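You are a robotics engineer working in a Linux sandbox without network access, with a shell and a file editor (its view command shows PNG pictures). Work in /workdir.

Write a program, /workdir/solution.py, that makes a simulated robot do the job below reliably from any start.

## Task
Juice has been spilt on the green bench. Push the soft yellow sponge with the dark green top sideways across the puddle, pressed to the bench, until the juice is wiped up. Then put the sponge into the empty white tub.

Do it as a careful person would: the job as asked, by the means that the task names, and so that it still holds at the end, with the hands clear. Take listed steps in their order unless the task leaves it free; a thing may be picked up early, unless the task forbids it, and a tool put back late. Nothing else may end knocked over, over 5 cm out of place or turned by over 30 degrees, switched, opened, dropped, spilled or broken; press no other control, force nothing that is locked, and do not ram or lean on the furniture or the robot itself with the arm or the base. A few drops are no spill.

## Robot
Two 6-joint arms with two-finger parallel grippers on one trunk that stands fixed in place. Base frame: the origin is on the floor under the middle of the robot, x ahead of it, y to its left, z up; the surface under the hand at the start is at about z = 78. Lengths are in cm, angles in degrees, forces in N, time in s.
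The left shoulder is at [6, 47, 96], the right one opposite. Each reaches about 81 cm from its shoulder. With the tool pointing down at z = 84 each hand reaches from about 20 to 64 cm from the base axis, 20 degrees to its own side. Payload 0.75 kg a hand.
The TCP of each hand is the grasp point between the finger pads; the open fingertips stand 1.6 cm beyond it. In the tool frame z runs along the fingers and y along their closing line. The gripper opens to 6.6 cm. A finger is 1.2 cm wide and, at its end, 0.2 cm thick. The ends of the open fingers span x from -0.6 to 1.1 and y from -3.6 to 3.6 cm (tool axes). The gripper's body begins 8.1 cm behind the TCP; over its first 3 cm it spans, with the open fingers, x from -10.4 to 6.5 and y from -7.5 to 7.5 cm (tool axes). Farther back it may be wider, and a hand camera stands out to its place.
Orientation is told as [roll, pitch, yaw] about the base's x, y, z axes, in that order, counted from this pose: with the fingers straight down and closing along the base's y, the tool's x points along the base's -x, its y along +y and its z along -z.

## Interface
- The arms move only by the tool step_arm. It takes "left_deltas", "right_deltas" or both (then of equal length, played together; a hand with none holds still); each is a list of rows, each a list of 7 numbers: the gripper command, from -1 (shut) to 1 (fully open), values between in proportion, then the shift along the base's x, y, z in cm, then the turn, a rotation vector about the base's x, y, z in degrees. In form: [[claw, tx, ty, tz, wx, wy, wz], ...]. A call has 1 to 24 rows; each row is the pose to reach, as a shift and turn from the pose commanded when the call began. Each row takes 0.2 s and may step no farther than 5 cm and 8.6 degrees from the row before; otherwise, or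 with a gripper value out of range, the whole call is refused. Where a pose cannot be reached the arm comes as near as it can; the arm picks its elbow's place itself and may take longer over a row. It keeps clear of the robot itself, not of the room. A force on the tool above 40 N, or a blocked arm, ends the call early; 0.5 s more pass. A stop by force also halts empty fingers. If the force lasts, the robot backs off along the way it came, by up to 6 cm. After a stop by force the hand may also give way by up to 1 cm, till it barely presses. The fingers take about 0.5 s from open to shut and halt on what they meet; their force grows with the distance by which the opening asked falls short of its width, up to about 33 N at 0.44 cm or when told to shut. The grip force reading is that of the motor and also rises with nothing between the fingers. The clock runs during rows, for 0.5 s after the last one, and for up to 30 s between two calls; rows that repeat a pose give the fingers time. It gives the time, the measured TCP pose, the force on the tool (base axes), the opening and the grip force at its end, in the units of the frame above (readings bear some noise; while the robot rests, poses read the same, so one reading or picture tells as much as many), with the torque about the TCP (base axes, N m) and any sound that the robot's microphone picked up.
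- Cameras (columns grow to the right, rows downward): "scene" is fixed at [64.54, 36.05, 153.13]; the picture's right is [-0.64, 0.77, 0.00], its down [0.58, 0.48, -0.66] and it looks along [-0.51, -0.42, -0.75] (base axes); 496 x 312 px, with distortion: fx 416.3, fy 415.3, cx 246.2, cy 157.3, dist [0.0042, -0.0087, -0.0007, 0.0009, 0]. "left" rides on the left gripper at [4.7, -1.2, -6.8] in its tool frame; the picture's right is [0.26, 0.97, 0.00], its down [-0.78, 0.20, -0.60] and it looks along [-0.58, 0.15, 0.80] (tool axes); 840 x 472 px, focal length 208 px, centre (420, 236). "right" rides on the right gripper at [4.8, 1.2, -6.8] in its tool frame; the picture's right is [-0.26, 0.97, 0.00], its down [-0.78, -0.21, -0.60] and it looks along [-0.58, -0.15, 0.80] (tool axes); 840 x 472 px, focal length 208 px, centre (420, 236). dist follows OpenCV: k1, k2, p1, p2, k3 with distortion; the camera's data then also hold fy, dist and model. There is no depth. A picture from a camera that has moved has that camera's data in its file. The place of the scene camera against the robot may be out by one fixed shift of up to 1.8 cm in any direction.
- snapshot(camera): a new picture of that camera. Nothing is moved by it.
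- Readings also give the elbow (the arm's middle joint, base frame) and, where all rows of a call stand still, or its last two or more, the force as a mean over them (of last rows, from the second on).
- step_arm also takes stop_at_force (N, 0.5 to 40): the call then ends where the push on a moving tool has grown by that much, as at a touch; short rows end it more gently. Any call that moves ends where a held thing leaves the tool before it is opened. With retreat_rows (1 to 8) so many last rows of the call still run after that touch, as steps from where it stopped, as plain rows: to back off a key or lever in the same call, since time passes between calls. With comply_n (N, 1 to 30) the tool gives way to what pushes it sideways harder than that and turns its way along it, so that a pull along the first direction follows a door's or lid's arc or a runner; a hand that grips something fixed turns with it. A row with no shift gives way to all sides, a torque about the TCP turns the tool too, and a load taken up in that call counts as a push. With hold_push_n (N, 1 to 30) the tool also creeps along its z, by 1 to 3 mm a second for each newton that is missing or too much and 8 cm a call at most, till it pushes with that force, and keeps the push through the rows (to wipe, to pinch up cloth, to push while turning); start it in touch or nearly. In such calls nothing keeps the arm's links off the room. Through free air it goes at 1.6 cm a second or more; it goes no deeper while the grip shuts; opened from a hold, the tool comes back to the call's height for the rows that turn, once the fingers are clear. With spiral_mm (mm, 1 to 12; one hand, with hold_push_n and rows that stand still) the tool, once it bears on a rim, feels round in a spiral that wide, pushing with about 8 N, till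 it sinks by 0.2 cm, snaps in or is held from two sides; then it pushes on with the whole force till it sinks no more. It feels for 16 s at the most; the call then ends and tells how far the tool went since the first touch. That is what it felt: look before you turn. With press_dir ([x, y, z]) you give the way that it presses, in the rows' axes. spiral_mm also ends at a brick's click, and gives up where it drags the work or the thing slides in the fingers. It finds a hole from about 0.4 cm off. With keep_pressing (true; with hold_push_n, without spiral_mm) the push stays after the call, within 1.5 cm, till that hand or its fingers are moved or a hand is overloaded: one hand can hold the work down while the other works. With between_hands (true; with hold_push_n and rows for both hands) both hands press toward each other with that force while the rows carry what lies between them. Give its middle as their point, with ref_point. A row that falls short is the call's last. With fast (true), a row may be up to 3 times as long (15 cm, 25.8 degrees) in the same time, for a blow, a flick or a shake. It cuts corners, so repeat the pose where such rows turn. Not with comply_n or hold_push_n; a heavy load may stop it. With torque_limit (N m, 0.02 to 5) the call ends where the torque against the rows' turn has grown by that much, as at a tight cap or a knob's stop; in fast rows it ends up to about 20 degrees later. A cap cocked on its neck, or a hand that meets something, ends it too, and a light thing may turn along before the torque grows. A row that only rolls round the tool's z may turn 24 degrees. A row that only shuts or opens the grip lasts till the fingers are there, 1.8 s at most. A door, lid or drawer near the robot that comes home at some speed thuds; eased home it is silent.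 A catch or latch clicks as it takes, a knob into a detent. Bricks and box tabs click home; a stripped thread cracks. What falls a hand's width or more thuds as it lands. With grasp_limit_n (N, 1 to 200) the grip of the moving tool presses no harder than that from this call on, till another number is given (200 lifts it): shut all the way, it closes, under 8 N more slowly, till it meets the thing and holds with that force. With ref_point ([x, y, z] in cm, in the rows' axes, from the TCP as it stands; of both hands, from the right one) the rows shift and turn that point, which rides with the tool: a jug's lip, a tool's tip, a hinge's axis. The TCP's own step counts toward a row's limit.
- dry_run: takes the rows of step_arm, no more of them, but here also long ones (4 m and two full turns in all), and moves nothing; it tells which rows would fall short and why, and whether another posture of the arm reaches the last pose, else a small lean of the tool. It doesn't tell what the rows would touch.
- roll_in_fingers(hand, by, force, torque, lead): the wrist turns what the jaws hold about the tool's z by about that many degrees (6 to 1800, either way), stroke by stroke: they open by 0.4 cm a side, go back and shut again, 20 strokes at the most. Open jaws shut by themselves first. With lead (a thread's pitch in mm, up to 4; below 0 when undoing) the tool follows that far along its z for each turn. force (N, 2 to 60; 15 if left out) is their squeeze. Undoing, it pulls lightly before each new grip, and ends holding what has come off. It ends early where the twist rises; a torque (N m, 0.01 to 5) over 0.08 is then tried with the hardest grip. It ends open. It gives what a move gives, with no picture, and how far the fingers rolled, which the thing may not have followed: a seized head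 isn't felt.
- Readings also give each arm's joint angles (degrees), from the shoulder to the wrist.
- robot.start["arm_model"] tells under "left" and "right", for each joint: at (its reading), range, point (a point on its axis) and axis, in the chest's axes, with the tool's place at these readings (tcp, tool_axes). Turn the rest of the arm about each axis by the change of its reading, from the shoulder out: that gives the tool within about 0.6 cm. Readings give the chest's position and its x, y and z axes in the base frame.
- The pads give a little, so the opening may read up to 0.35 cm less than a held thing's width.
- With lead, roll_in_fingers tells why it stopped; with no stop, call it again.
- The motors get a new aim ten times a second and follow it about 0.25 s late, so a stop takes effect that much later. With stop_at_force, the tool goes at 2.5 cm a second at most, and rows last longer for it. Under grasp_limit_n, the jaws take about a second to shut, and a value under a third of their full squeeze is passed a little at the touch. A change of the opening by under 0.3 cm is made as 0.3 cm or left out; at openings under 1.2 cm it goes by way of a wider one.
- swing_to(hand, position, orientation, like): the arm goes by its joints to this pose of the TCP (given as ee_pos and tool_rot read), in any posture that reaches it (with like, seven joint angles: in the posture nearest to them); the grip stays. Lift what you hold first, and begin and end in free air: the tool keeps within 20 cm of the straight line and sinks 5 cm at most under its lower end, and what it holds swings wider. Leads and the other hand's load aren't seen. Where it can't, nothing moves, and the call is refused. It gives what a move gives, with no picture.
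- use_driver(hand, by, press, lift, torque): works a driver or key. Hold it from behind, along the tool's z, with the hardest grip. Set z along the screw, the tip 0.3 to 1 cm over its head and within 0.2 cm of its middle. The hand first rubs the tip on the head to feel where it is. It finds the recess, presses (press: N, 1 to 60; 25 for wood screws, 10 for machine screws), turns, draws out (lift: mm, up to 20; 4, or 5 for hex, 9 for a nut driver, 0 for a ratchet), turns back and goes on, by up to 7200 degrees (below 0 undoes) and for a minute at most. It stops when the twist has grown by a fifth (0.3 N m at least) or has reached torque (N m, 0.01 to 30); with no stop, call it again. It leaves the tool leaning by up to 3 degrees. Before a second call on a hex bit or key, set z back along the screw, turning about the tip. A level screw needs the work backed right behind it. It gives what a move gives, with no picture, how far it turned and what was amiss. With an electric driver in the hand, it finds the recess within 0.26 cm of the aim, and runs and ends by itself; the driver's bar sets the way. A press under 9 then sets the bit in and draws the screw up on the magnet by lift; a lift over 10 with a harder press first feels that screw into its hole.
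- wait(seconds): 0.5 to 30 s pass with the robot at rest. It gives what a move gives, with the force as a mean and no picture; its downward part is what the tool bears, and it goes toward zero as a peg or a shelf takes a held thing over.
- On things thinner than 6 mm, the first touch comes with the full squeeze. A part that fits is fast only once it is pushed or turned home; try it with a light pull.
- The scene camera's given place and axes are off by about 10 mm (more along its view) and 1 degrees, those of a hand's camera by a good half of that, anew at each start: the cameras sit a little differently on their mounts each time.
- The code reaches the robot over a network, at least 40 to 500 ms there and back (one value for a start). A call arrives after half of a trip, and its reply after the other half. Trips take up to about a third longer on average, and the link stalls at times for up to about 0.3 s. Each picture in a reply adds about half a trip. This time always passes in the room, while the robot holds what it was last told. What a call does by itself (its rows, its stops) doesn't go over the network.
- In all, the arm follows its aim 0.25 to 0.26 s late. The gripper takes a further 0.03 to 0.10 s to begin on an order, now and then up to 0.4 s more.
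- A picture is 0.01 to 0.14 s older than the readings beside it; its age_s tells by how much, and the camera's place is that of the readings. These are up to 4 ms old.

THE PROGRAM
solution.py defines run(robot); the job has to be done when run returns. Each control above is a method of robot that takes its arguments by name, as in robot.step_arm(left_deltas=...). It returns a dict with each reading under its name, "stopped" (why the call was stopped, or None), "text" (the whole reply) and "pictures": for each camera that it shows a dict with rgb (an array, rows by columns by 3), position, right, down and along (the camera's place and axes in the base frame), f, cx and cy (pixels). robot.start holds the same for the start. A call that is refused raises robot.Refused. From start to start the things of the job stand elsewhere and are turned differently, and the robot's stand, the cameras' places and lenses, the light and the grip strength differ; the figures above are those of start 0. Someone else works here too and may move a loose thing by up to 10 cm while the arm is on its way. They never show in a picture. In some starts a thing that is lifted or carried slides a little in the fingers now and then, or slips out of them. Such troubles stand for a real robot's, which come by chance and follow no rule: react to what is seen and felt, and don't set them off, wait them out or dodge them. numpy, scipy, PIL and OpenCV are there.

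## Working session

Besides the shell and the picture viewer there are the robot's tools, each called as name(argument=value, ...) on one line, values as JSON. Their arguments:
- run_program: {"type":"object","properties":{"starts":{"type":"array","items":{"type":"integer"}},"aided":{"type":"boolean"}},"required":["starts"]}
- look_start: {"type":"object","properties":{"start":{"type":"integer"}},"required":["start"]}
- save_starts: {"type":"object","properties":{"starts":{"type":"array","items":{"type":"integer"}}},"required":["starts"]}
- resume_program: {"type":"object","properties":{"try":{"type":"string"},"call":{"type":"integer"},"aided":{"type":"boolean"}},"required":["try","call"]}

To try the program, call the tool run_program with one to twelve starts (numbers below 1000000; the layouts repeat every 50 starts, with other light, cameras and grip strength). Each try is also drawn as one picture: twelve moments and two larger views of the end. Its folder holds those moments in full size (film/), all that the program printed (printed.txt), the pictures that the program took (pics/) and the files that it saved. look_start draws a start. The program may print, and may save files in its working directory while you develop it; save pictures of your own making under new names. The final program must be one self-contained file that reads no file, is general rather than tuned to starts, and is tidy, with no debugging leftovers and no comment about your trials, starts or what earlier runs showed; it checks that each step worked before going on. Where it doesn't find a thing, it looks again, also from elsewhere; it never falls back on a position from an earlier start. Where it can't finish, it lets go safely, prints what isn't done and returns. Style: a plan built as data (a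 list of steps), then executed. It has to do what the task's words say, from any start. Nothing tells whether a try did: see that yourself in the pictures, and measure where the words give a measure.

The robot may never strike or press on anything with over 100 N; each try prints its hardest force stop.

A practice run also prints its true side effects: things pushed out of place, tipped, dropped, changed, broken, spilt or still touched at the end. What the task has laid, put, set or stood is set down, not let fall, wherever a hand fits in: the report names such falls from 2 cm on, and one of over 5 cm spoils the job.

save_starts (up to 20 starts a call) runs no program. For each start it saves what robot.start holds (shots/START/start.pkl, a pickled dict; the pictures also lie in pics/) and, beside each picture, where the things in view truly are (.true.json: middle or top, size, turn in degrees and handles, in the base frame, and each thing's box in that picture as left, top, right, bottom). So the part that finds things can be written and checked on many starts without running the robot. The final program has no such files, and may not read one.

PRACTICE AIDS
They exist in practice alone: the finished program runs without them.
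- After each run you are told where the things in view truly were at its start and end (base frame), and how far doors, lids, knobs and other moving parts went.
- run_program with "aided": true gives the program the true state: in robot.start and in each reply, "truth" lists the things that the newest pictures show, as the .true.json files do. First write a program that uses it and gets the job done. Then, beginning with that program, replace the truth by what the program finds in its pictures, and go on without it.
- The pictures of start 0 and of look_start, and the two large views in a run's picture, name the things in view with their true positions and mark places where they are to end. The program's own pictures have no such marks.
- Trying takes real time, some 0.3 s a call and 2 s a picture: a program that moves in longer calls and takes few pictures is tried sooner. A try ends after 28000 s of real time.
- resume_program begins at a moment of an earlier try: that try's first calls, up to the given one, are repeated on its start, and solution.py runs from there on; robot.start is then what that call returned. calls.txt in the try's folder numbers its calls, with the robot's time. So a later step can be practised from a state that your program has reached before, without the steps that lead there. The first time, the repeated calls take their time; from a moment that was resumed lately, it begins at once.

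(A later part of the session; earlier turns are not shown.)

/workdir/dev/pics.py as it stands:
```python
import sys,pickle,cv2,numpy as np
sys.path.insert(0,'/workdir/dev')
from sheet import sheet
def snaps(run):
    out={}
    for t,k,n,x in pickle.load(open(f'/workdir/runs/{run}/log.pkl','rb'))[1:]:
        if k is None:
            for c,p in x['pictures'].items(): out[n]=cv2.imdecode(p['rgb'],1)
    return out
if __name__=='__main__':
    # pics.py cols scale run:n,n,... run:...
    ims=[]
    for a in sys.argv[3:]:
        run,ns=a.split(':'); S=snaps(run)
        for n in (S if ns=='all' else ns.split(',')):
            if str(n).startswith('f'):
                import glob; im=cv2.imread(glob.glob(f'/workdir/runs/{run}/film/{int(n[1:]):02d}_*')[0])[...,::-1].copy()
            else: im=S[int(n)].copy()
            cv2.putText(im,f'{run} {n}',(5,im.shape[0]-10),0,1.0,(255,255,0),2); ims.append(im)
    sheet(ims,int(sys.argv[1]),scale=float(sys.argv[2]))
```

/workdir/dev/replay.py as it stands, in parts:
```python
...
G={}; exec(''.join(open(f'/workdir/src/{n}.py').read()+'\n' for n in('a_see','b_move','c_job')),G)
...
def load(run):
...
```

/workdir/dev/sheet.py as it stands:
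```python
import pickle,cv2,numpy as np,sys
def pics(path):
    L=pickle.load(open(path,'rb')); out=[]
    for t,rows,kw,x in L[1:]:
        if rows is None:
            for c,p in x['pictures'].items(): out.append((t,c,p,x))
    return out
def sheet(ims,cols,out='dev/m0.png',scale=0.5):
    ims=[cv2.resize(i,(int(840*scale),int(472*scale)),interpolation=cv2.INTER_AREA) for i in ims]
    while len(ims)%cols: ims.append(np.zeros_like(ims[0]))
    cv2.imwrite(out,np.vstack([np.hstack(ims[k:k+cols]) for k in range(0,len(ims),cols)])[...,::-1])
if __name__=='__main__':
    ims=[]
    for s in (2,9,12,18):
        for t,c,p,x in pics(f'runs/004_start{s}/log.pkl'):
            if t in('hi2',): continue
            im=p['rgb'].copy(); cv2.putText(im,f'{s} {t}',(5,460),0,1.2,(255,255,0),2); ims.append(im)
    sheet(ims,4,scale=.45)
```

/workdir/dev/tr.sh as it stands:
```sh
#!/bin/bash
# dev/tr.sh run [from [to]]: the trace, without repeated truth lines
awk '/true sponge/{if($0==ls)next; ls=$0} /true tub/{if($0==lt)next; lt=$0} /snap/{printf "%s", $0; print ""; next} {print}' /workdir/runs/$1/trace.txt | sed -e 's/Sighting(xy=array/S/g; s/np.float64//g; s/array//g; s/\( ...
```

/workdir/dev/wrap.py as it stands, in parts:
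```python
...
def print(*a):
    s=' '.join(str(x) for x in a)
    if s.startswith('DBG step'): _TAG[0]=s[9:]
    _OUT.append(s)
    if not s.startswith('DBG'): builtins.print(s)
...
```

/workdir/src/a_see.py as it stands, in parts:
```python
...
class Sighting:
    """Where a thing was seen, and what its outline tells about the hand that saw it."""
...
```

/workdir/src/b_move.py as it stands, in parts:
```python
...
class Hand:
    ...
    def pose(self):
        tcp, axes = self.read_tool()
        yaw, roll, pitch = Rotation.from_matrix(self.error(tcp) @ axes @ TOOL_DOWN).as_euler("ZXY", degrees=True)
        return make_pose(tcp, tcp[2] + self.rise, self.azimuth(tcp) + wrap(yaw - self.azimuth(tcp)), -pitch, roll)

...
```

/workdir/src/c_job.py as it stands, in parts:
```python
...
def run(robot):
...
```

run_program(starts=[0,3,7,12], aided=true)

```text
start 0: the program ran to its end; ended at 113 s after 85 calls; force stops 0; side effects: none; picture: runs/011_start0/film.png
truly, at the start (base frame, cm): sponge middle [36.5, -14.4, 79.6]; spare tub middle [35.2, 17.9, 80.7], turned 39.0 degrees; rubber stamp middle [54.0, -20.0, 81.9], turned -90.0 degrees; ink pad middle [54.6, -34.0, 78.9], turned 90.0 degrees; ink pad lid middle [62.0, -34.0, 79.5], turned to 180.0 degrees (shut 0.0, open 180.0); hinge lug middle [55.8, 26.1, 80.1], turned -62.0 degrees; hinge lug middle [58.1, 22.4, 80.3], turned -43.0 degrees; hinge lug middle [57.9, 18.1, 79.2], turned -18.0 degrees; hinge lug middle [56.0, 29.5, 80.0], turned 118.0 degrees; hinge lug middle [58.4, 21.5, 79.4], turned 1.0 degrees; hinge lug middle [59.0, 17.7, 79.5], turned 93.0 degrees; hinge lug middle [59.0, 18.1, 79.8], turned 178.0 degrees; turquoise parts tub middle [59.7, 25.8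, 81.7], turned 82.0 degrees; hinge lug middle [59.7, 19.7, 79.8], turned 20.0 degrees; hinge lug middle [58.9, 22.6, 78.6], turned 169.0 degrees; hinge lug middle [55.6, 31.7, 79.9], turned -76.0 degrees
truly, at the end (base frame, cm): sponge middle [35.5, 18.0, 80.0]; spare tub middle [35.1, 17.9, 80.7], turned 38.0 degrees; rubber stamp middle [54.0, -20.0, 81.9], turned -90.0 degrees; ink pad middle [54.6, -34.0, 78.9], turned 90.0 degrees; turquoise parts tub middle [59.7, 25.8, 81.7], turned 82.0 degrees; hinge lug middle [59.0, 17.7, 79.5], turned 93.0 degrees; hinge lug middle [59.1, 30.8, 79.8], turned -39.0 degrees; hinge lug middle [58.6, 33.5, 78.5], turned -130.0 degrees; hinge lug middle [60.0, 29.4, 79.4], turned -65.0 degrees; hinge lug middle [60.6, 17.3, 79.7], turned 99.0 degrees; hinge lug middle [60.1, 31.3, 79.2], turned -72.0 degrees; hinge lug middle [62.5, 29.9, 79.8], turned -13.0 degrees; hinge lug middle [60.7, 32.4, 79.7], turned 171.0 degrees; white paper scrap middle [59.5, 9.5, 78.1], its own corners [[63.5, 8.6, 78.0], [61.4, 13.1, 78.0], [55.5, 10.4, 78.0], [57.6, 5.9, 78.0]], 100% lying open; hinge lug middle [60.6, 34.2, 79.8], turned -125.0 degrees; hinge lug middle [63.1, 16.8, 78.6], turned 111.0 degrees
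truly, parts that move: ink pad lid turns from 0 (shut) to 180 (open) degrees: 180 at the start, 180 to 180 on the way, 180 at the end
The juice is wiped up and the sponge is in the tub.

start 3: the program ran to its end; ended at 113 s after 83 calls; force stops 0; side effects: none; picture: runs/011_start3/film.png
truly, at the start (base frame, cm): sponge middle [32.5, -23.6, 79.6]; spare tub middle [35.2, 18.0, 80.7], turned 163.0 degrees; rubber stamp middle [54.0, -20.0, 81.9], turned -90.0 degrees; ink pad middle [54.6, -34.0, 78.9], turned 90.0 degrees; hinge lug middle [55.8, 26.1, 80.1], turned -62.0 degrees; ink pad lid middle [62.0, -34.0, 79.5], turned to 180.0 degrees (shut 0.0, open 180.0); hinge lug middle [59.0, 17.7, 79.5], turned 93.0 degrees; hinge lug middle [58.1, 22.4, 80.3], turned -43.0 degrees; hinge lug middle [58.4, 21.5, 79.4], turned 1.0 degrees; hinge lug middle [56.8, 25.2, 78.5], turned -178.0 degrees; hinge lug middle [59.0, 18.1, 79.8], turned 178.0 degrees; hinge lug middle [56.0, 29.5, 80.0], turned 118.0 degrees; hinge lug middle [59.7, 19.7, 79.8], turned 20.0 degrees; hinge lug middle [56.5, 28.0, 78.6], turned 100.0 degrees; hinge lug middle [58.9, 22.6, 78.6], turned 169.0 degrees; turquoise parts tub middle [59.7, 25.8, 81.7], turned 82.0 degrees
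truly, at the end (base frame, cm): sponge middle [36.1, 17.8, 80.0]; spare tub middle [35.2, 18.0, 80.7], turned 163.0 degrees; rubber stamp middle [54.0, -20.0, 81.9], turned -90.0 degrees; hinge lug middle [56.8, 25.2, 78.5], turned -178.0 degrees; hinge lug middle [58.1, 22.4, 80.3], turned -43.0 degrees; ink pad middle [54.6, -34.0, 78.9], turned 90.0 degrees; hinge lug middle [58.4, 21.5, 79.4], turned 1.0 degrees; turquoise parts tub middle [59.7, 25.8, 81.7], turned 82.0 degrees; hinge lug middle [59.0, 17.7, 79.5], turned 93.0 degrees; hinge lug middle [58.4, 25.8, 79.2], turned -86.0 degrees; hinge lug middle [58.9, 22.6, 78.6], turned 169.0 degrees; hinge lug middle [58.8, 24.7, 79.6], turned -165.0 degrees; hinge lug middle [59.7, 19.7, 79.8], turned 20.0 degrees; hinge lug middle [59.1, 30.8, 79.8], turned -39.0 degrees; hinge lug middle [59.4, 25.1, 79.2], turned -164.0 degrees; hinge lug middle [58.6, 33.5, 78.5], turned -130.0 degrees
truly, parts that move: ink pad lid turns from 0 (shut) to 180 (open) degrees: 180 at the start, 180 to 180 on the way, 180 at the end
The juice is wiped up and the sponge is in the tub.

start 7: the program ran to its end; ended at 121 s after 85 calls; force stops 0; side effects: none; picture: runs/011_start7/film.png
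truly, at the start (base frame, cm): sponge middle [40.7, -28.6, 79.6]; spare tub middle [39.4, 14.6, 80.7], turned 68.0 degrees; rubber stamp middle [59.0, -20.0, 81.9], turned -90.0 degrees; hinge lug middle [59.2, 19.3, 79.8], turned 56.0 degrees; ink pad middle [59.6, -34.0, 78.9], turned 90.0 degrees; hinge lug middle [59.2, 21.0, 79.4], turned -39.0 degrees; hinge lug middle [60.8, 20.7, 79.2], turned 178.0 degrees; hinge lug middle [60.7, 22.9, 79.2], turned 125.0 degrees; hinge lug middle [59.8, 25.5, 79.2], turned 116.0 degrees; hinge lug middle [62.9, 18.1, 79.2], turned -18.0 degrees; hinge lug middle [60.8, 26.1, 80.1], turned -62.0 degrees; white paper scrap middle [64.5, 9.5, 78.1], its own corners [[68.5, 8.6, 78.0], [66.4, 13.1, 78.0], [60.5, 10.4, 78.0], [62.6, 5.9, 78.0]], 100% lying open; hinge lug middle [63.4, 21.5, 79.4], turned 1.0 degrees; hinge lug middle [63.1, 22.4, 80.3], turned -43.0 degrees; hinge lug middle [64.0, 18.1, 79.8], turned 178.0 degrees; hinge lug middle [59.7, 27.3, 78.6], turned -112.0 degrees
truly, at the end (base frame, cm): sponge middle [38.8, 13.4, 80.0]; spare tub middle [39.4, 14.7, 80.7], turned 68.0 degrees; rubber stamp middle [59.0, -20.0, 81.9], turned -90.0 degrees; hinge lug middle [59.2, 19.3, 79.8], turned 56.0 degrees; hinge lug middle [59.2, 21.0, 79.4], turned -39.0 degrees; hinge lug middle [59.8, 25.5, 79.2], turned 116.0 degrees; hinge lug middle [59.7, 27.3, 78.6], turned -112.0 degrees; hinge lug middle [60.8, 26.1, 80.1], turned -62.0 degrees; hinge lug middle [59.2, 30.0, 79.7], turned 165.0 degrees; hinge lug middle [60.7, 22.9, 79.2], turned 125.0 degrees; hinge lug middle [61.0, 29.5, 80.0], turned 118.0 degrees; hinge lug middle [60.8, 20.7, 79.2], turned 178.0 degrees; hinge lug middle [61.5, 28.0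, 78.6], turned 100.0 degrees; hinge lug middle [61.8, 25.2, 78.5], turned -178.0 degrees; hinge lug middle [60.6, 31.7, 79.9], turned -76.0 degrees; ink pad middle [59.6, -34.0, 78.9], turned 90.0 degrees
truly, parts that move: ink pad lid turns from 0 (shut) to 180 (open) degrees: 180 at the start, 180 to 180 on the way, 180 at the end
The juice is wiped up and the sponge is in the tub.

start 12: the program ran to its end; ended at 341 s after 287 calls; force stops 3, the hardest at 40 N; side effects: tub spare was pushed out of place; picture: runs/011_start12/film.png
truly, at the start (base frame, cm): sponge middle [36.8, -31.7, 79.6]; spare tub middle [44.6, 6.6, 80.7], turned 4.0 degrees; ink pad middle [59.6, -39.0, 78.9], turned 90.0 degrees; rubber stamp middle [59.0, -25.0, 81.9], turned -90.0 degrees; ink pad lid middle [67.0, -39.0, 79.5], turned to 180.0 degrees (shut 0.0, open 180.0); hinge lug middle [60.8, 21.1, 80.1], turned -62.0 degrees; hinge lug middle [64.0, 13.1, 79.8], turned 178.0 degrees; white paper scrap middle [64.5, 4.5, 78.1], its own corners [[68.5, 3.6, 78.0], [66.4, 8.1, 78.0], [60.5, 5.4, 78.0], [62.6, 0.9, 78.0]], 100% lying open; hinge lug middle [64.7, 14.7, 79.8], turned 20.0 degrees; hinge lug middle [63.9, 17.6, 78.6], turned 169.0 degrees; turquoise parts tub middle [64.7, 20.8, 81.7], turned 82.0 degrees; hinge lug middle [63.8, 19.7, 79.6], turned -165.0 degrees; hinge lug middle [67.2, 13.5, 78.5], turned 28.0 degrees; hinge lug middle [64.4, 20.1, 79.2], turned -164.0 degrees; hinge lug middle [68.1, 11.8, 78.6], turned 111.0 degrees; hinge lug middle [68.3, 13.0, 79.4], turned 173.0 degrees
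truly, at the end (base frame, cm): sponge middle [39.3, -15.7, 79.6]; spare tub middle [43.0, 11.7, 80.7], turned 1.0 degrees; rubber stamp middle [59.0, -25.0, 81.9], turned -90.0 degrees; white paper scrap middle [64.5, 4.5, 78.1], its own corners [[68.5, 3.6, 78.0], [66.4, 8.1, 78.0], [60.5, 5.4, 78.0], [62.6, 0.9, 78.0]], 100% lying open; ink pad middle [59.6, -39.0, 78.9], turned 90.0 degrees; turquoise parts tub middle [64.7, 20.8, 81.7], turned 82.0 degrees; ink pad lid middle [67.0, -39.0, 79.5], turned to 180.0 degrees (shut 0.0, open 180.0)
truly, parts that move: ink pad lid turns from 0 (shut) to 180 (open) degrees: 180 at the start, 180 to 180 on the way, 180 at the end
Could not take the sponge up: the fingers did not get round the sponge.
Could not take the sponge up: the fingers did not get round the sponge.
Could not take the sponge up: the fingers did not get round the sponge.
Could not take the sponge up: the fingers did not get round the sponge.
Could not take the sponge up: the fingers did not get round the sponge.
Could not take the sponge up: the fingers did not get round the sponge.
Could not take the sponge up: a move was stopped (stopped in row 5 (left hand): the force on the tool passed its limit at 40 N (the readings are from after the stop) (hand on the other arm); the commanded pose is now the measured one).
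Could not find the sponge again: a move was stopped (stopped in row 1 (left hand): the force on the tool passed its limit at 40 N (the readings are from after the stop) (hand on the other arm); the commanded pose is now the measured one).
Could not take the sponge up: the fingers did not get round the sponge.
While letting go, a move was stopped (stopped in row 7 (left hand): the force on the tool passed its limit at 40 N (the readings are from after the stop); the commanded pose is now the measured one).
Could not take the sponge up: the fingers did not get round the sponge.
Could not take the sponge up: the sponge is too far for the left hand.
Giving up. Not done: take the sponge up; put the sponge into the tub; check that the sponge is in the tub; withdraw.
```

```bash
cd /workdir && cat > dev/dbg.sh <<'E'
#!/bin/bash
# dev/dbg.sh run... : the debug lines of runs
for r in "$@"; do echo "== $r"; grep -v "^  #\|^      true\|DBG step\|DBG sight\|DBG watch" /workdir/runs/$r/trace.txt | sed -e 's/Sighting(xy=array/S/g; s/np.float64//g; s/array//g; s/\(\.[0-9][0-9]\)[0-9]*/\1/g; s/, / /g; s/  */ /g; s/^DBG //; s/coverage/cov/' | cut -c1-${W:-130} | tr '\n' ';'; echo; grep -h "stopped\|reach" /workdir/runs/$r/trace.txt | grep "^  #" | grep -v "d\[0. 0. 0.\].*held thing" | sed 's/the commanded pose.*//' | cut -c1-230; done
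E
chmod +x dev/dbg.sh; dev/dbg.sh $(cd runs; ls -d 011_*)
```

```text
== 011_start0
puddle [46.56 -2.91] 43.59;entry (([0.97 0.1 ]) 0.91 (0.03) (0.99));held_at [ 37.74 -14.61 80.84 104.4 0.32 -0.41] [ 0.58 -0.25] -0.00;stroke [52.25 -9.73 39.36 2.11] 47.45 10.0;stroke [40.62 3.48 53.51 -8.36] 47.45 10.0;stroke [ 51. -11.1 38.1 0.74] 47.45 10.0;relay ((2.96) ([ 33. 0. 85. 120. 0.32 0. ]));between 0.0;left [];in tub 0.0 0.0;entry (([ 1.03 -0.26]) 0.91 (-0.01) (-2.71));held_at [ 33.43 1.67 80.73 -68.31 0.16 -0.24] [-1.51 -0.92] 0.17;tub 0.0 S([35.74 18.17]) yaw=(32.46) cov=0.44 tilt=([-1.88 -1.27]) rise=(0.20));between 0.0;in tub 51.83 0.0;The juice is wiped up and the sponge is in the tub.;
  #42 t55.0 r n2 d[ 1.88 -0.65  1.76] -> [40.47, -1.59, 83.32] rot [-2.5, -9.2, 46.8] F [-3.7, -4.5, -0.5] w 3.86 g 6.8  stopped in row 2 (right hand): the held thing left the tool; 
== 011_start12
puddle [50.23 -7.72] 42.52;entry (([1.03 0.05]) 0.86 (-0.04) (2.27));held_at [ 36.61 -32.96 80.72 27.36 0.1 0.31] [-2.71 -1.83] -0.11;stroke [ 55.17 -15. 47.19 -6.04] 41.67 10.0;stroke [ 49.31 -5.49 56.63 -13.71] 41.67 10.0;stroke [ 53.71 -16.3 44.4 -5.84] 41.67 10.0;relay ((0.35) ([ 39. -8. 85. 120. 0.1 0. ]));between 0.0;left [];in tub 0.0 0.0;entry (([-0.14 -1.7 ]) 0.44 (-0.27) (-88.86));Could not take the sponge up: the fingers did not get round the sponge.;between 0.0;in tub 0.0 0.0;entry (([ 1.57 -0.01]) 0.36 (-0.16) (-0.21));Could not take the sponge up: the fingers did not get round the sponge.;in tub 0.0 0.0;entry (([1.69 0.01]) 0.5 (-0.07) (0.06));Could not take the sponge up: the fingers did not get round the sponge.;in tub 0.0 0.0;entry (([1.78 0.08]) 0.41 (-0.03) (4.86));Could not take the sponge up: the fingers did not get round the sponge.;in tub 0.0 0.0;entry (([1.52 1.32]) 0.44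 (1.73) (85.99));Could not take the sponge up: the fingers did not get round the sponge.;between 0.0;in tub 0.0 0.0;entry (([ 0.16 -1.52]) 0.38 (0.12) (-86.49));Could not take the sponge up: the fingers did not get round the sponge.;between 4.66;between 5.56;between 0.0;in tub 0.0 0.0;Could not take the sponge up: a move was stopped (stopped in row 5 (left hand): the force on the tool passed its limit at 40 N (th;in tub 0.0 0.0;Could not find the sponge again: a move was stopped (stopped in row 1 (left hand): the force on the tool passed its limit at 40 N ;in tub 0.0 0.0;entry None;Could not take the sponge up: the fingers did not get round the sponge.;between 2.26;While letting go a move was stopped (stopped in row 7 (left hand): the force on the tool passed its limit at 40 N (the readings ar;in tub 0.0 0.0;entry None;Could not take the sponge up: the fingers did not get round the sponge.;between 2.60;between 2.50;between 0.0;in tub 0.0 0.0;Could not take the sponge up: the sponge is too far for the left hand.;Giving up. Not done: take the sponge up; put the sponge into the tub; check that the sponge is in the tub; withdraw.;
  #43 t52.6 r n20 d[-7.79  2.87  0.07] -> [52.01, -14.31, 80.01] rot [0.5, -9.3, 39.6] F [-3.0, -1.2, 1.4] w 3.90 g 6.3 P stopped in row 17 (right hand): the held thing left the tool; 
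  #210 t248.6 l n6 d[  2.84  -6.19 -13.32] -> [36.97, -13.38, 93.0] rot [-4.7, -35.3, -57.8] F [13.9, -29.4, -1.5] w 6.59 g 0.1  stopped in row 5 (left hand): the force on the tool passed its limit at 40 N (the readings are from a
  #219 t257.6 l n1 d[-1.78 -0.93 -0.13] -> [35.4, -7.08, 97.76] rot [-4.3, -22.6, -57.4] F [0.7, -3.2, 0.3] w 6.59 g 0.0  stopped in row 1 (left hand): the force on the tool passed its limit at 40 N (the readings are from after th
  #246 t291.2 l n7 d[ 2.04 -3.44 -0.28] -> [38.63, -16.11, 83.51] rot [-3.1, -33.0, -59.2] F [11.3, -21.4, -2.3] w 6.59 g 0.0  stopped in row 7 (left hand): the force on the tool passed its limit at 40 N (the readings are from aft
== 011_start3
puddle [45.96 -2.52] 43.15;entry (([0.92 0.13]) 0.80 (-0.01) (4.27));held_at [ 33.81 -23.81 80.95 113.8 0.03 -0.08] [-1.4 0.11] 0.04;stroke [51.64 -9.21 38.98 2.13] 48.15 10.0;stroke [40.28 3.58 52.94 -7.76] 48.15 10.0;stroke [ 50.34 -10.66 37.68 0.68] 48.15 10.0;relay ((2.99) ([ 33. 0. 85. 120. 0.03 0. ]));between 0.0;left [];in tub 0.0 0.0;entry (([1.09 0.02]) 0.91 (-0.08) (1.73));held_at [ 31.24 0.62 80.66 -60.2 0.18 -0.17] [ 0.04 -0.28] -0.10;tub 0.0 S([35.4 17.8]) yaw=(161.97) cov=0.44 tilt=([-0.44 0.1 ]) rise=(0.17));between 0.0;in tub 54.47 0.0;The juice is wiped up and the sponge is in the tub.;
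  #69 t94.3 l n2 d[ 0.32 -0.58  4.95] -> [31.3, 0.65, 83.25] rot [-0.1, 1.0, -60.2] F [5.1, -8.5, 1.7] w 3.91 g 6.7  stopped in row 2 (left hand): the held thing left the tool; 
== 011_start7
puddle [50.33 -2.25] 43.81;entry (([0.95 0.1 ]) 0.91 (-0.11) (0.50));held_at [ 40.69 -29.85 80.77 34.29 0.18 -0.16] [-2.66 -0.96] -0.02;stroke [55.73 -9.2 45.42 1. ] 45.30 20.0;stroke [47.21 2.09 57.16 -7.75] 45.30 20.0;stroke [ 54.3 -10.65 42.92 0.6 ] 45.30 20.0;relay ((2.25) ([ 37. -3. 85. 120. 0.18 0. ]));between 0.0;left [];in tub 0.0 0.0;entry (([1.28 0.16]) 0.91 (-0.02) (1.27));held_at [ 35.3 -2.27 80.65 -58.52 12.1 -0.13] [ 0.95 -0.68] 0.21;tub 0.0 S([39.2 14.26]) yaw=(67.53) cov=0.41 tilt=([ 0.45 -0.75]) rise=(0.24));between 0.0;in tub 55.53 0.0;The juice is wiped up and the sponge is in the tub.;
  #39 t53.2 r n20 d[-8.54  2.64  0.06] -> [50.0, -6.22, 80.06] rot [0.4, -19.9, 43.5] F [-5.8, -0.6, 2.1] w 4.03 g 7.2 P stopped in row 20 (right hand): the held thing left the tool; 
```

```bash
cd /workdir && W=175 dev/tr.sh 011_start12 "step find the sponge again" "step choose" | head -42 | sed 's/corners.*//' | grep -v "true tub"; grep -B3 "DBG entry" runs/011_start12/trace.txt | grep snap | tr '\n' ' '
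```

```text
DBG step find the sponge again
 #62 t81.9 l n5 d[ -8.2 -10.63 0.79] -> [36.12 -3.47 97.19] rot [-3.7 -16.9 -58.1] F [-9.7 16.3 -4.0] w 6.59 g 0.0 
 #63 snap left
DBG sight sponge S([38.68 -7.82]) yaw=(124.73) coverage=1.0 tilt=([ 4. -0.72]) rise=(-0.56))
DBG step take the sponge up
 #64 t83.8 l n5 d[ 2.3 -3.86 -12.96] -> [38.29 -7.33 85.29] rot [-4.0 -29.7 -53.3] F [1.9 -2.3 6.1] w 6.59 g 0.0 
 #65 t84.6 l n1 d[ 0.63 -0.64 0.06] -> [38.61 -7.87 84.76] rot [-4.4 -29.1 -53.2] F [-13.7 19.3 1.3] w 6.59 g 0.0 
 #66 snap left
DBG sight sponge S([38.38 -7.35]) yaw=(125.49) coverage=0.88 tilt=([3.53 0.55]) rise=(-0.42))
 #67 t85.8 l n1 d[-0.06 0.46 1.51] -> [38.66 -7.47 85.71] rot [-3.6 -26.6 -53.2] F [-10.6 18.0 -1.2] w 6.59 g 0.0 
 #68 snap left
DBG sight sponge S([38.4 -7.4]) yaw=(125.50) coverage=0.94 tilt=([3.89 0.41]) rise=(-0.39))
 #69 t87.3 l n3 d[-0.11 2.44 -0.06] -> [38.54 -5.16 84.14] rot [-25.7 -22.5 -43.1] F [14.4 -18.6 -5.9] w 6.59 g 0.0 
 #70 t88.1 l n1 d[ 0.18 -0.09 1.14] -> [38.45 -5.07 84.99] rot [-27.0 -23.1 -42.9] F [16.0 -19.9 -6.5] w 6.59 g 0.0 
 #71 t89.6 l n4 d[-0.11 -0.08 -3.05] -> [38.89 -5.26 84.61] rot [-24.0 -25.2 -44.1] F [-0.8 2.6 3.9] w 6.59 g 0.0 
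 #72 t91.2 l n5 d[-0.57 -0.26 -1.56] -> [38.43 -5.66 83.36] rot [-21.9 -25.3 -45.5] F [-2.8 6.5 6.2] w 6.59 g 0.2 
 #73 t92.4 l n3 d[-0.7 -0.21 -0.5 ] -> [38.12 -5.77 83.03] rot [-19.5 -25.3 -46.3] F [2.9 -0.4 7.3] w 6.59 g 0.0 
 true sponge [38.2 -7.2 79.6] top 81.2 
 #74 t93.6 l n3 d[-0.63 -0.52 -0.04] -> [37.13 -6.09 82.5] rot [-15.4 -24.6 -47.5] F [-5.5 9.7 5.1] w 6.59 g 0.0 
 true sponge [37.7 -7.5 79.6] top 81.2 
 #75 t95.7 l n7 d[-0.36 -0.81 -0.12] -> [36.54 -6.84 82.04] rot [-4.5 -25.8 -52.7] F [-9.9 19.0 3.0] w 6.59 g 0.1 
 true sponge [37.3 -8.1 79.6] top 81.2 
 #76 snap left
DBG entry (([-0.14 -1.7 ]) 0.44 (-0.27) (-88.86))
 #77 t98.4 l n9 d[1.67 1.73 1.09] -> [37.3 -6.02 82.99] rot [-22.7 -23.9 -45.0] F [-6.5 1.5 2.0] w 6.52 g 0.1 
 true sponge [37.2 -7.9 80.1] top 82.2 
Could not take the sponge up: the fingers did not get round the sponge.
 #78 t99.8 l n3 d[0. 0. 0.] -> [37.55 -5.87 83.01] rot [-22.8 -23.9 -44.7] F [-5.4 0.2 2.0] w 6.55 g 0.1 
 true sponge [37.4 -7.9 80.1] top 82.2 
 #79 t102.5 l n10 d[-2.95 4.27 0.96] -> [35.06 -1.24 83.03] rot [-22.0 -24.8 -45.2] F [11.7 -15.5 -2.3] w 6.59 g 0.0 
 true sponge [37.0 -7.3 79.6] top 81.2 
 #80 snap left
DBG between 0.0
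 #81 t104.3 l n5 d[ 0.16 -0.2 3.78] -> [35.01 -1.02 85.51] rot [-22.1 -23.3 -44.6] F [-0.4 -0.7 -10.1] w 6.59 g 0.2 
  #29 snap right   #76 snap left   #102 snap left   #122 snap left   #142 snap left   #163 snap left   #188 snap left   #240 snap left   #266 snap left 
```

```bash
cd /workdir && python3 dev/pics.py 3 0.5 011_start12:68,76,102,122,142,163 011_start7:$(grep -B3 "DBG entry" runs/011_start7/trace.txt | grep snap | tail -1 | sed 's/ *#//; s/ .*//') 011_start12:f3,f8
```

```text
(no output)
```

View /workdir/dev/m0.png

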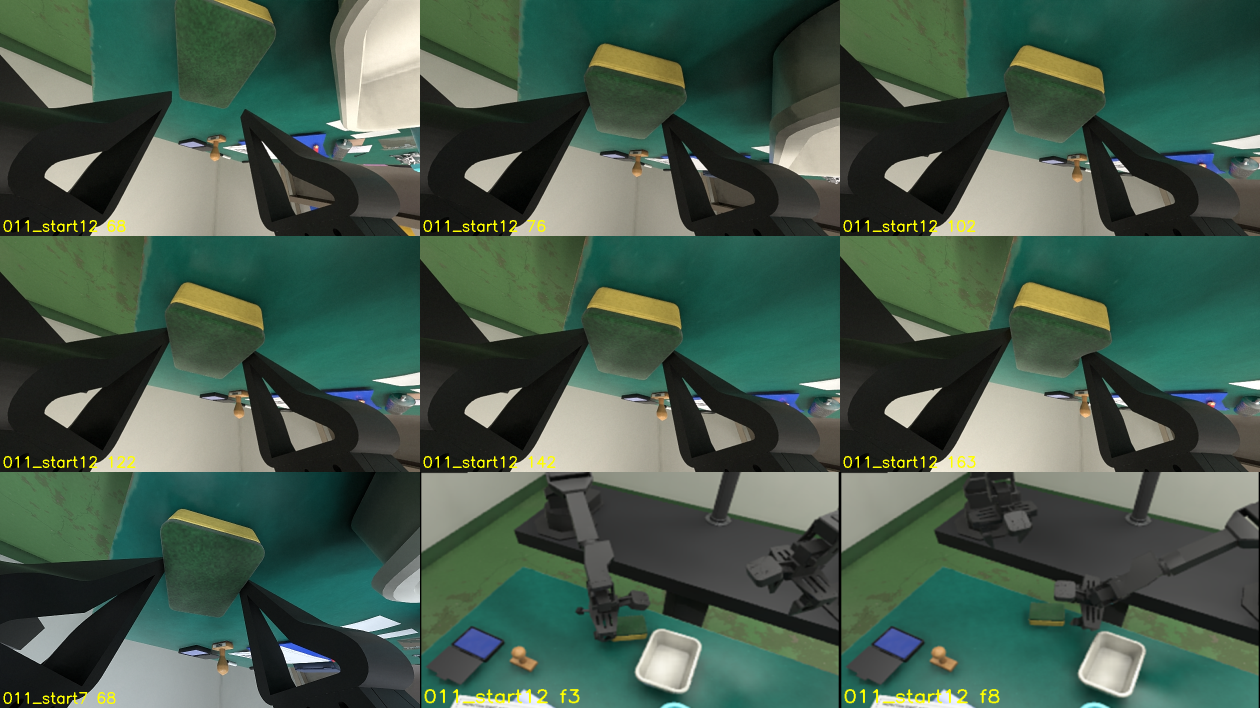

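```bash
cd /workdir && cat > /tmp/m.py <<'E'
import sys; sys.path.insert(0,'/workdir/dev')
from replay import *
for tag,n,c,h,p,T in load('011_start12'):
    if n==76:
        hsv=cv2.cvtColor(cv2.GaussianBlur(np.float32(p['rgb'])/255,(0,0),0.8),cv2.COLOR_RGB2HSV); v=G['View'](p,h)
        for y in range(150,290,14): print(y,hsv[y,430],int(v.green[y,430]),int(v.bench[y,430]),int(v.robot[y,430]),int(v.black[y,430]),'  bench',hsv[y,600])
        break
E
python3 /tmp/m.py; grep -A1 "^  #" runs/011_start12/trace.txt | grep -v "true sponge" >/dev/null; awk '/^  #/{l=$0} /true tub/{if($0!=t&&n<9){print substr(l,1,110) $0; n++}; t=$0}' runs/011_start12/trace.txt | sed 's/  */ /g'; grep -h "DBG watch" runs/011_*/trace.txt | sed -e 's/Sighting(xy=array/S/g; s/np.float64//g; s/\(\.[0-9][0-9]\)[0-9]*/\1/g; s/tilt.*//' | uniq | awk 'NR%4==1' | head -12
```

```text
150 [63.93  0.45  0.3 ] 0 0 0 0   bench [163.7    0.53   0.17]
164 [127.58   0.44   0.27] 1 0 0 0   bench [159.45   0.55   0.17]
178 [116.14   0.33   0.29] 1 0 0 0   bench [160.15   0.54   0.17]
192 [117.68   0.25   0.25] 1 0 0 0   bench [165.21   0.6    0.22]
206 [118.91   0.28   0.25] 1 0 0 0   bench [164.03   0.62   0.26]
220 [116.     0.26   0.29] 1 0 0 0   bench [165.67   0.62   0.27]
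234 [109.24   0.24   0.31] 0 0 0 0   bench [164.95   0.62   0.3 ]
248 [114.43   0.22   0.31] 1 0 0 0   bench [164.08   0.63   0.35]
262 [111.17   0.2    0.38] 1 0 0 0   bench [164.42   0.63   0.39]
276 [143.21   0.24   0.44] 0 0 0 0   bench [165.26   0.62   0.41]
 true tub [44.6, 6.6, 80.7] yaw 4.0
 #69 t87.3 l n3 d[-0.11 2.44 -0.06] -> [38.54, -5.16, 84.14] rot [-25.7, -22.5, -43.1] F [14.4, -18.6, -5.9] true tub [44.6, 6.7, 80.7] yaw 4.0
 #73 t92.4 l n3 d[-0.7 -0.21 -0.5 ] -> [38.12, -5.77, 83.03] rot [-19.5, -25.3, -46.3] F [2.9, -0.4, 7.3] w true tub [44.6, 6.7, 80.8] yaw 4.0
 #74 t93.6 l n3 d[-0.63 -0.52 -0.04] -> [37.13, -6.09, 82.5] rot [-15.4, -24.6, -47.5] F [-5.5, 9.7, 5.1] w 6 true tub [44.5, 6.7, 80.7] yaw 3.0
 #77 t98.4 l n9 d[1.67 1.73 1.09] -> [37.3, -6.02, 82.99] rot [-22.7, -23.9, -45.0] F [-6.5, 1.5, 2.0] w 6.52 true tub [45.0, 7.2, 80.7] yaw 3.0
 #78 t99.8 l n3 d[0. 0. 0.] -> [37.55, -5.87, 83.01] rot [-22.8, -23.9, -44.7] F [-5.4, 0.2, 2.0] w 6.55 g 0. true tub [45.2, 7.4, 80.7] yaw 4.0
 #79 t102.5 l n10 d[-2.95 4.27 0.96] -> [35.06, -1.24, 83.03] rot [-22.0, -24.8, -45.2] F [11.7, -15.5, -2. true tub [43.0, 11.7, 80.7] yaw 1.0
DBG watch left S([35.08, 17.19]), yaw=(32.67), coverage=1.0, 
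DBG watch left S([34.86, 17.15]), yaw=(32.82), coverage=1.0, 
DBG watch left S([45.61,  6.74]), yaw=(6.53), coverage=0.72, 
DBG watch left S([59.51, -5.  ]), yaw=(8.72), coverage=0.33, 
DBG watch left None
DBG watch left None
DBG watch left None
DBG watch left None
DBG watch left S([35.37, 17.48]), yaw=(161.78), coverage=1.0, 
DBG watch left S([35.39, 17.55]), yaw=(161.79), coverage=1.0, 
DBG watch left S([40.12, 14.2 ]), yaw=(67.66), coverage=0.97, 
```

```bash
cd /workdir && cat src/a_see.py
```

```text
"""Wipe the spilt juice up with the sponge, then put the sponge into the white tub.

The right hand takes the sponge, wipes, and sets it down. Once the bench is seen to be dry, the hand
that reaches the tub takes the sponge there. Lengths are in cm, angles in degrees.
"""
from dataclasses import dataclass

import cv2
import numpy as np
from scipy.ndimage import distance_transform_edt, map_coordinates
from scipy.optimize import least_squares
from scipy.spatial.transform import Rotation

BENCH_Z = 78.0
CELL = 0.5                      # raster over the part of the bench that the arms can work on
GRID = np.stack(np.meshgrid(np.arange(12, 72, CELL), np.arange(-56, 56, CELL), indexing="ij"), -1)

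FINGER_TIP = 1.6                # how far the fingertips stand beyond the TCP
FULL_OPENING = 6.6
TOOL_DOWN = np.diag([-1.0, 1.0, -1.0])


class Trouble(Exception):
    """A step did not work."""


class OutOfReach(Trouble):
    """The hand cannot get to the sponge."""


# ---------------------------------------------------------------- geometry

def unit(vector):
    return vector / np.linalg.norm(vector)


def heading(yaw):
    return np.array([np.cos(np.radians(yaw)), np.sin(np.radians(yaw))])


def bearing(vector):
    return np.degrees(np.arctan2(vector[1], vector[0]))


def wrap(angle, period=360.0):
    return (angle + period / 2) % period - period / 2


def turn(rotation_vector):
    return Rotation.from_rotvec(rotation_vector, degrees=True).as_matrix()


def turn_between(first, second):
    return Rotation.from_matrix(second @ first.T).as_rotvec(degrees=True)


def make_pose(xy, z, yaw, lean=0.0, roll=0.0):
    """A hand pose. Lean tips the fingers toward the yaw's heading, roll about that heading."""
    return np.array([xy[0], xy[1], z, yaw, lean, roll], float)


def at_height(pose, z):
    return make_pose(pose[:2], z, *pose[3:])


def frame(yaw):
    """The directions along and across this heading."""
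    return np.array([heading(yaw), heading(yaw + 90)])


def shifted(pose, along, across=0.0):
    return make_pose(pose[:2] + np.array([along, across]) @ frame(pose[3]), *pose[2:])


def tool_axes(pose):
    return Rotation.from_euler("ZXY", [pose[3], pose[5], -pose[4]], degrees=True).as_matrix() @ TOOL_DOWN


def tip_pose(xy, height, yaw, lean, roll=0.0, finger=0):
    """The pose that puts a fingertip (-1 or 1), or the point between them (0), at this height over the bench."""
    pose = make_pose(xy, BENCH_Z + height, yaw, lean, roll)
    pose[:3] -= tool_axes(pose) @ [0, finger * FULL_OPENING / 2, FINGER_TIP]
    return pose


def cell_values(raster, points):
    """The values of a raster on GRID at bench points."""
    index = (np.asarray(points) - GRID[0, 0]) / CELL
    return map_coordinates(raster, [index[..., 0], index[..., 1]], order=1)


@dataclass(frozen=True)
class Shape:
    """A thing whose outline from above is a rounded rectangle."""
    name: str
    length: float
    width: float
    corner: float
    top: float                  # height of the outline over the bench
    skirt: float                # how far the outline's colour reaches down the sides
    band: float                 # and how far inward

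    def distance(self, points, xy, yaw):
        """Signed distance of points from the outline, below 0 inside."""
        over = np.abs((points - xy) @ frame(yaw).T) - [self.length / 2 - self.corner, self.width / 2 - self.corner]
        return np.linalg.norm(over.clip(0), axis=-1) + over.max(-1).clip(None, 0) - self.corner


SPONGE = Shape("sponge", 9.4, 6.4, 0.8, 3.2, 0.2, 3.3)
TUB = Shape("white tub", 16.6, 12.55, 2.6, 5.45, 0.6, 1.7)


@dataclass
class Sighting:
    """Where a thing was seen, and what its outline tells about the hand that saw it."""
    xy: np.ndarray
    yaw: float
    coverage: float             # share of the outline that was seen
    tilt: np.ndarray
    rise: float

    @property
    def whole(self):
        return self.coverage > 0.55

    def agrees(self, other, distance, angle):
        return np.linalg.norm(self.xy - other.xy) < distance and abs(wrap(self.yaw - other.yaw, 180)) < angle


# ---------------------------------------------------------------- seeing

def grow(mask, pixels):
    return cv2.dilate(np.uint8(mask), np.ones((2 * pixels + 1,) * 2, np.uint8)) > 0


def without_specks(mask):
    return cv2.morphologyEx(np.uint8(mask), cv2.MORPH_OPEN, np.ones((3, 3), np.uint8)) > 0


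def contours(mask):
    return [c[:, 0] for c in cv2.findContours(np.uint8(mask), cv2.RETR_EXTERNAL, cv2.CHAIN_APPROX_NONE)[0]]


class View:
    """One picture, sorted into colours that are judged against the bench's own."""

    def __init__(self, picture, hand=None):
        self.hand = hand
        self.focal = np.array([picture["f"], picture.get("fy", picture["f"])])
        self.centre = np.array([picture["cx"], picture["cy"]])
        self.position = np.array(picture["position"], float)
        self.axes = np.array([picture["right"], picture["down"], picture["along"]]).T
        if hand:
            self.tcp, self.tool = hand.read_tool()
        smooth = cv2.GaussianBlur(np.float32(picture["rgb"]) / 255, (0, 0), 0.8)
        hue, self.saturation, self.value = cv2.split(cv2.cvtColor(smooth, cv2.COLOR_RGB2HSV))
        teal = (hue > 150) & (hue < 185) & (self.saturation > 0.4) & (self.value > 0.15)
        bench_hue, bench_value = (np.median(hue[teal]), np.median(self.value[teal])) if teal.any() else (169, 0.4)
        light = self.value / bench_value
        coloured = self.saturation * light > 0.12
        self.robot = ~coloured & (light < 1.1)
        self.black = ~coloured & (light < 0.62)
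        self.bench = coloured & (hue > bench_hue - 19) & (hue < bench_hue + 14) & (light < 1.9)
        self.green = without_specks(coloured & (hue > bench_hue - 54) & (hue <= bench_hue - 19))
        self.yellow = coloured & (hue >= 43) & (hue < 75) & (self.saturation > 0.3)
        self.orange = (hue > 15) & (hue < 43) & (self.saturation > 0.25) & (light > 0.6)
        self.white = (self.saturation < 0.27) & (light > 1.2) & ~self.bench

    def camera(self, tilt=None, rise=None):
        """The camera's true place and axes, given the errors of the hand that carries it."""
        if not self.hand:
            return self.position, self.axes
        error = self.hand.error(self.tcp, tilt)
        arm = self.position + self.tool @ self.hand.mount - self.tcp
        return self.tcp + [0, 0, self.hand.rise if rise is None else rise] + error @ arm, error @ self.axes

    def on_plane(self, pixels, height, tilt=None, rise=None):
        """Where the pixels' rays meet the plane at this height over the bench, and how far off."""
        position, axes = self.camera(tilt, rise)
        rays = np.c_[(pixels - self.centre) / self.focal, np.ones(len(pixels))] @ axes.T
        depth = (BENCH_Z + height - position[2]) / np.minimum(rays[:, 2], -1e-3)
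        return position[:2] + depth[:, None] * rays[:, :2], depth

    def from_above(self, mask, height=0.0):
        """A mask redrawn on GRID, as if all of it lay at this height over the bench."""
        position, axes = self.camera()
        local = (np.dstack([GRID, np.full(GRID.shape[:2], BENCH_Z + height)]) - position) @ axes
        pixels = np.float32(self.centre + self.focal * local[..., :2] / np.maximum(local[..., 2:], 1e-3))
        pixels[local[..., 2] < 1] = -9
        return cv2.remap(np.float32(mask), pixels.clip(-9, 9999), None, cv2.INTER_LINEAR)

    def area(self, mask, height, zone):
        """The cm² of a mask that lie, at this height, within a zone of GRID."""
        return self.from_above(mask, height)[zone].sum() * CELL ** 2

    def find(self, shape):
        """The sponge or the tub: matched roughly from above, then fitted to its edge."""
        if shape is SPONGE:
            body, beside = self.green, self.bench | self.yellow | self.white
        else:
            body, beside = self.white, self.bench
        evidence = self.from_above(body, shape.top) - self.from_above(beside & ~body, shape.top)
        rough = self.match(evidence, shape)
        if rough is None:
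            return None
        usable = grow(without_specks(beside & ~body), 3) & ~grow(without_specks(self.black), 3)
        usable[:2] = usable[-2:] = usable[:, :2] = usable[:, -2:] = False
        edge = np.concatenate(contours(body))
        return self.fit(edge[usable[edge[:, 1], edge[:, 0]]], shape, *rough)

    @staticmethod
    def match(evidence, shape):
        """The place and yaw at which the evidence is for the thing inside its outline, against it around."""
        span = int(np.hypot(shape.length, shape.width) / 2 / CELL) + 4
        offsets = CELL * (np.indices((2 * span + 1,) * 2).transpose(1, 2, 0) - span)
        best, rough = 0.2, None
        for yaw in range(0, 180, 9):
            distance = shape.distance(offsets, np.zeros(2), yaw)
            inside, around = (distance < -0.2) & (distance > -shape.band), (distance > 0.4) & (distance < 2.0)
            scores = []
            for zone, sign in ((inside, 1), (around, -1)):
                vote = sign * evidence
                scores.append(cv2.filter2D(np.where(vote > 0, vote, 2 * vote), -1, np.float32(zone / zone.sum()),
                                           borderType=cv2.BORDER_CONSTANT))
            score = np.minimum((scores[0] + scores[1]) / 2, 2 * np.minimum(*scores))
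            if score.max() > best:
                best, rough = score.max(), (GRID.reshape(-1, 2)[score.argmax()], float(yaw))
        return rough

    def fit(self, edge, shape, xy, yaw):
        """Fit the outline to edge pixels; its known size also tells the hand's tilt and height."""
        known = np.r_[self.hand.tilt, self.hand.rise] if self.hand else np.zeros(3)
        doubt = self.hand.doubt if self.hand else np.ones(3)

        def misses(guess, pixels):
            layers = []
            for height in (shape.top, shape.top - shape.skirt):
                points, depth = self.on_plane(pixels, height, guess[3:5], guess[5])
                layers.append(shape.distance(points, guess[:2], guess[2]) * self.focal[0] / depth)
            return np.minimum(*layers) + 0.5

        def cost(guess, pixels, scale):
            miss = misses(guess, pixels)
            tempered = np.sign(miss) * scale * np.sqrt(np.log1p((miss / scale) ** 2))
            return np.r_[tempered * np.sqrt(60 / len(pixels)), (guess[3:] - known) / doubt]

        guess = np.r_[xy, yaw, known]
        for gate, scale in ((1.5, 4.0), (0.6, 1.2)):
            points, _ = self.on_plane(edge, shape.top, guess[3:5], guess[5])
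            near = edge[np.abs(shape.distance(points, guess[:2], guess[2])) < gate]
            if len(near) < 25:
                return None
            guess = least_squares(cost, guess, args=(near[::1 + len(near) // 250], scale), max_nfev=25).x
        points, _ = self.on_plane(near[np.abs(misses(guess, near)) < 2], shape.top, guess[3:5], guess[5])
        coverage = len(np.unique(bearing((points - guess[:2]).T) // 10)) / 36
        if coverage < 0.33:
            return None
        return Sighting(guess[:2], guess[2], coverage, guess[3:5], guess[5])

    def juice(self):
        """The orange patches on the bench, largest first."""
        patches = []
        for contour in contours(cv2.morphologyEx(np.uint8(self.orange), cv2.MORPH_CLOSE, np.ones((5, 5), np.uint8))):
            outline, _ = self.on_plane(contour, 0.1)
            if len(contour) < 6 or (outline < GRID[0, 0]).any() or (outline > GRID[-1, -1]).any():
                continue
            filled = cv2.fillPoly(np.zeros(self.orange.shape, np.uint8), [contour], 1)
            core = (cv2.erode(filled, np.ones((3, 3), np.uint8)) > 0) & (self.saturation > 0.4)
            low, middle, high = np.percentile(self.value[core], [10, 50, 90]) if core.any() else (0, 1, 1)
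            hidden = grow(filled, 3) & self.black
            whole = not hidden.any() and not (filled[[0, -1]].any() or filled[:, [0, -1]].any())
            patches.append(Patch(outline, cv2.contourArea(np.float32(outline)), high - low < 0.27 * middle, whole))
        return sorted(patches, key=lambda patch: -patch.area)

    def puddle(self):
        return next((patch for patch in self.juice() if patch.smooth and patch.area > 5), None)

    def mount_shift(self):
        """How far the camera sits from its given place, told by the open fingertips, or None."""
        corners = np.array([[0.6, side * FULL_OPENING / 2, FINGER_TIP] for side in (-1, 1)])

        def project(points, shift):
            local = ((np.asarray(points) - shift) @ self.tool.T + self.tcp - self.position) @ self.axes
            return self.centre + self.focal * local[:, :2] / local[:, 2:]

        seen = []
        for corner in corners:
            rim = [0.3, 0.7 * np.sign(corner[1]), -1]
            tip, on_end, on_rim = project([corner, corner - [1, 0, 0], corner + rim], np.zeros(3))
            end, rim = unit(on_end - tip), unit(on_rim - tip)
            window = cv2.circle(np.zeros(self.black.shape, np.uint8), tuple(int(c) for c in tip), 60, 1, -1)
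            blobs = contours(without_specks(window & self.black))
            if not blobs:
                return None
            finger = max(blobs, key=cv2.contourArea)
            tip = finger[np.argmin(finger @ (end + rim))]
            lines = [self.dark_edge(tip, end, -rim, np.arange(2, 12)), self.dark_edge(tip, rim, -end, np.arange(4, 26))]
            seen.append(np.linalg.lstsq(*map(np.array, zip(*lines)), rcond=None)[0])
        result = least_squares(lambda shift: (project(corners, shift) - seen).ravel(), np.zeros(3))
        return result.x if np.abs(result.fun).max() < 2 and np.abs(result.x).max() < 2 else None

    def dark_edge(self, start, along, outward, steps):
        """The line (normal, offset) at which a finger's edge gives way to the lighter background."""
        across = np.arange(-6, 6.1, 0.5)
        for _ in range(2):
            normal = np.array([-along[1], along[0]])
            normal *= np.sign(normal @ outward)
            samples = start + steps[:, None, None] * along + across[None, :, None] * normal
            rising = np.diff(map_coordinates(self.value, [samples[..., 1], samples[..., 0]], order=1))
            weight = (rising - 0.6 * rising.max(1, keepdims=True)).clip(0) + 1e-9
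            offsets = weight @ (across[1:] - 0.25) / weight.sum(1)
            slope, offset = np.polyfit(steps, offsets, 1) if len(steps) > 15 else (0, np.median(offsets))
            start, along = start + offset * normal, unit(along + slope * normal)
        return normal, normal @ start


@dataclass
class Patch:
    """An orange patch on the bench."""
    outline: np.ndarray
    area: float
    smooth: bool                # evenly lit, as a liquid is and wood is not
    whole: bool                 # not cut by the picture's border or a finger

    @property
    def xy(self):
        return (self.outline.min(0) + self.outline.max(0)) / 2
```

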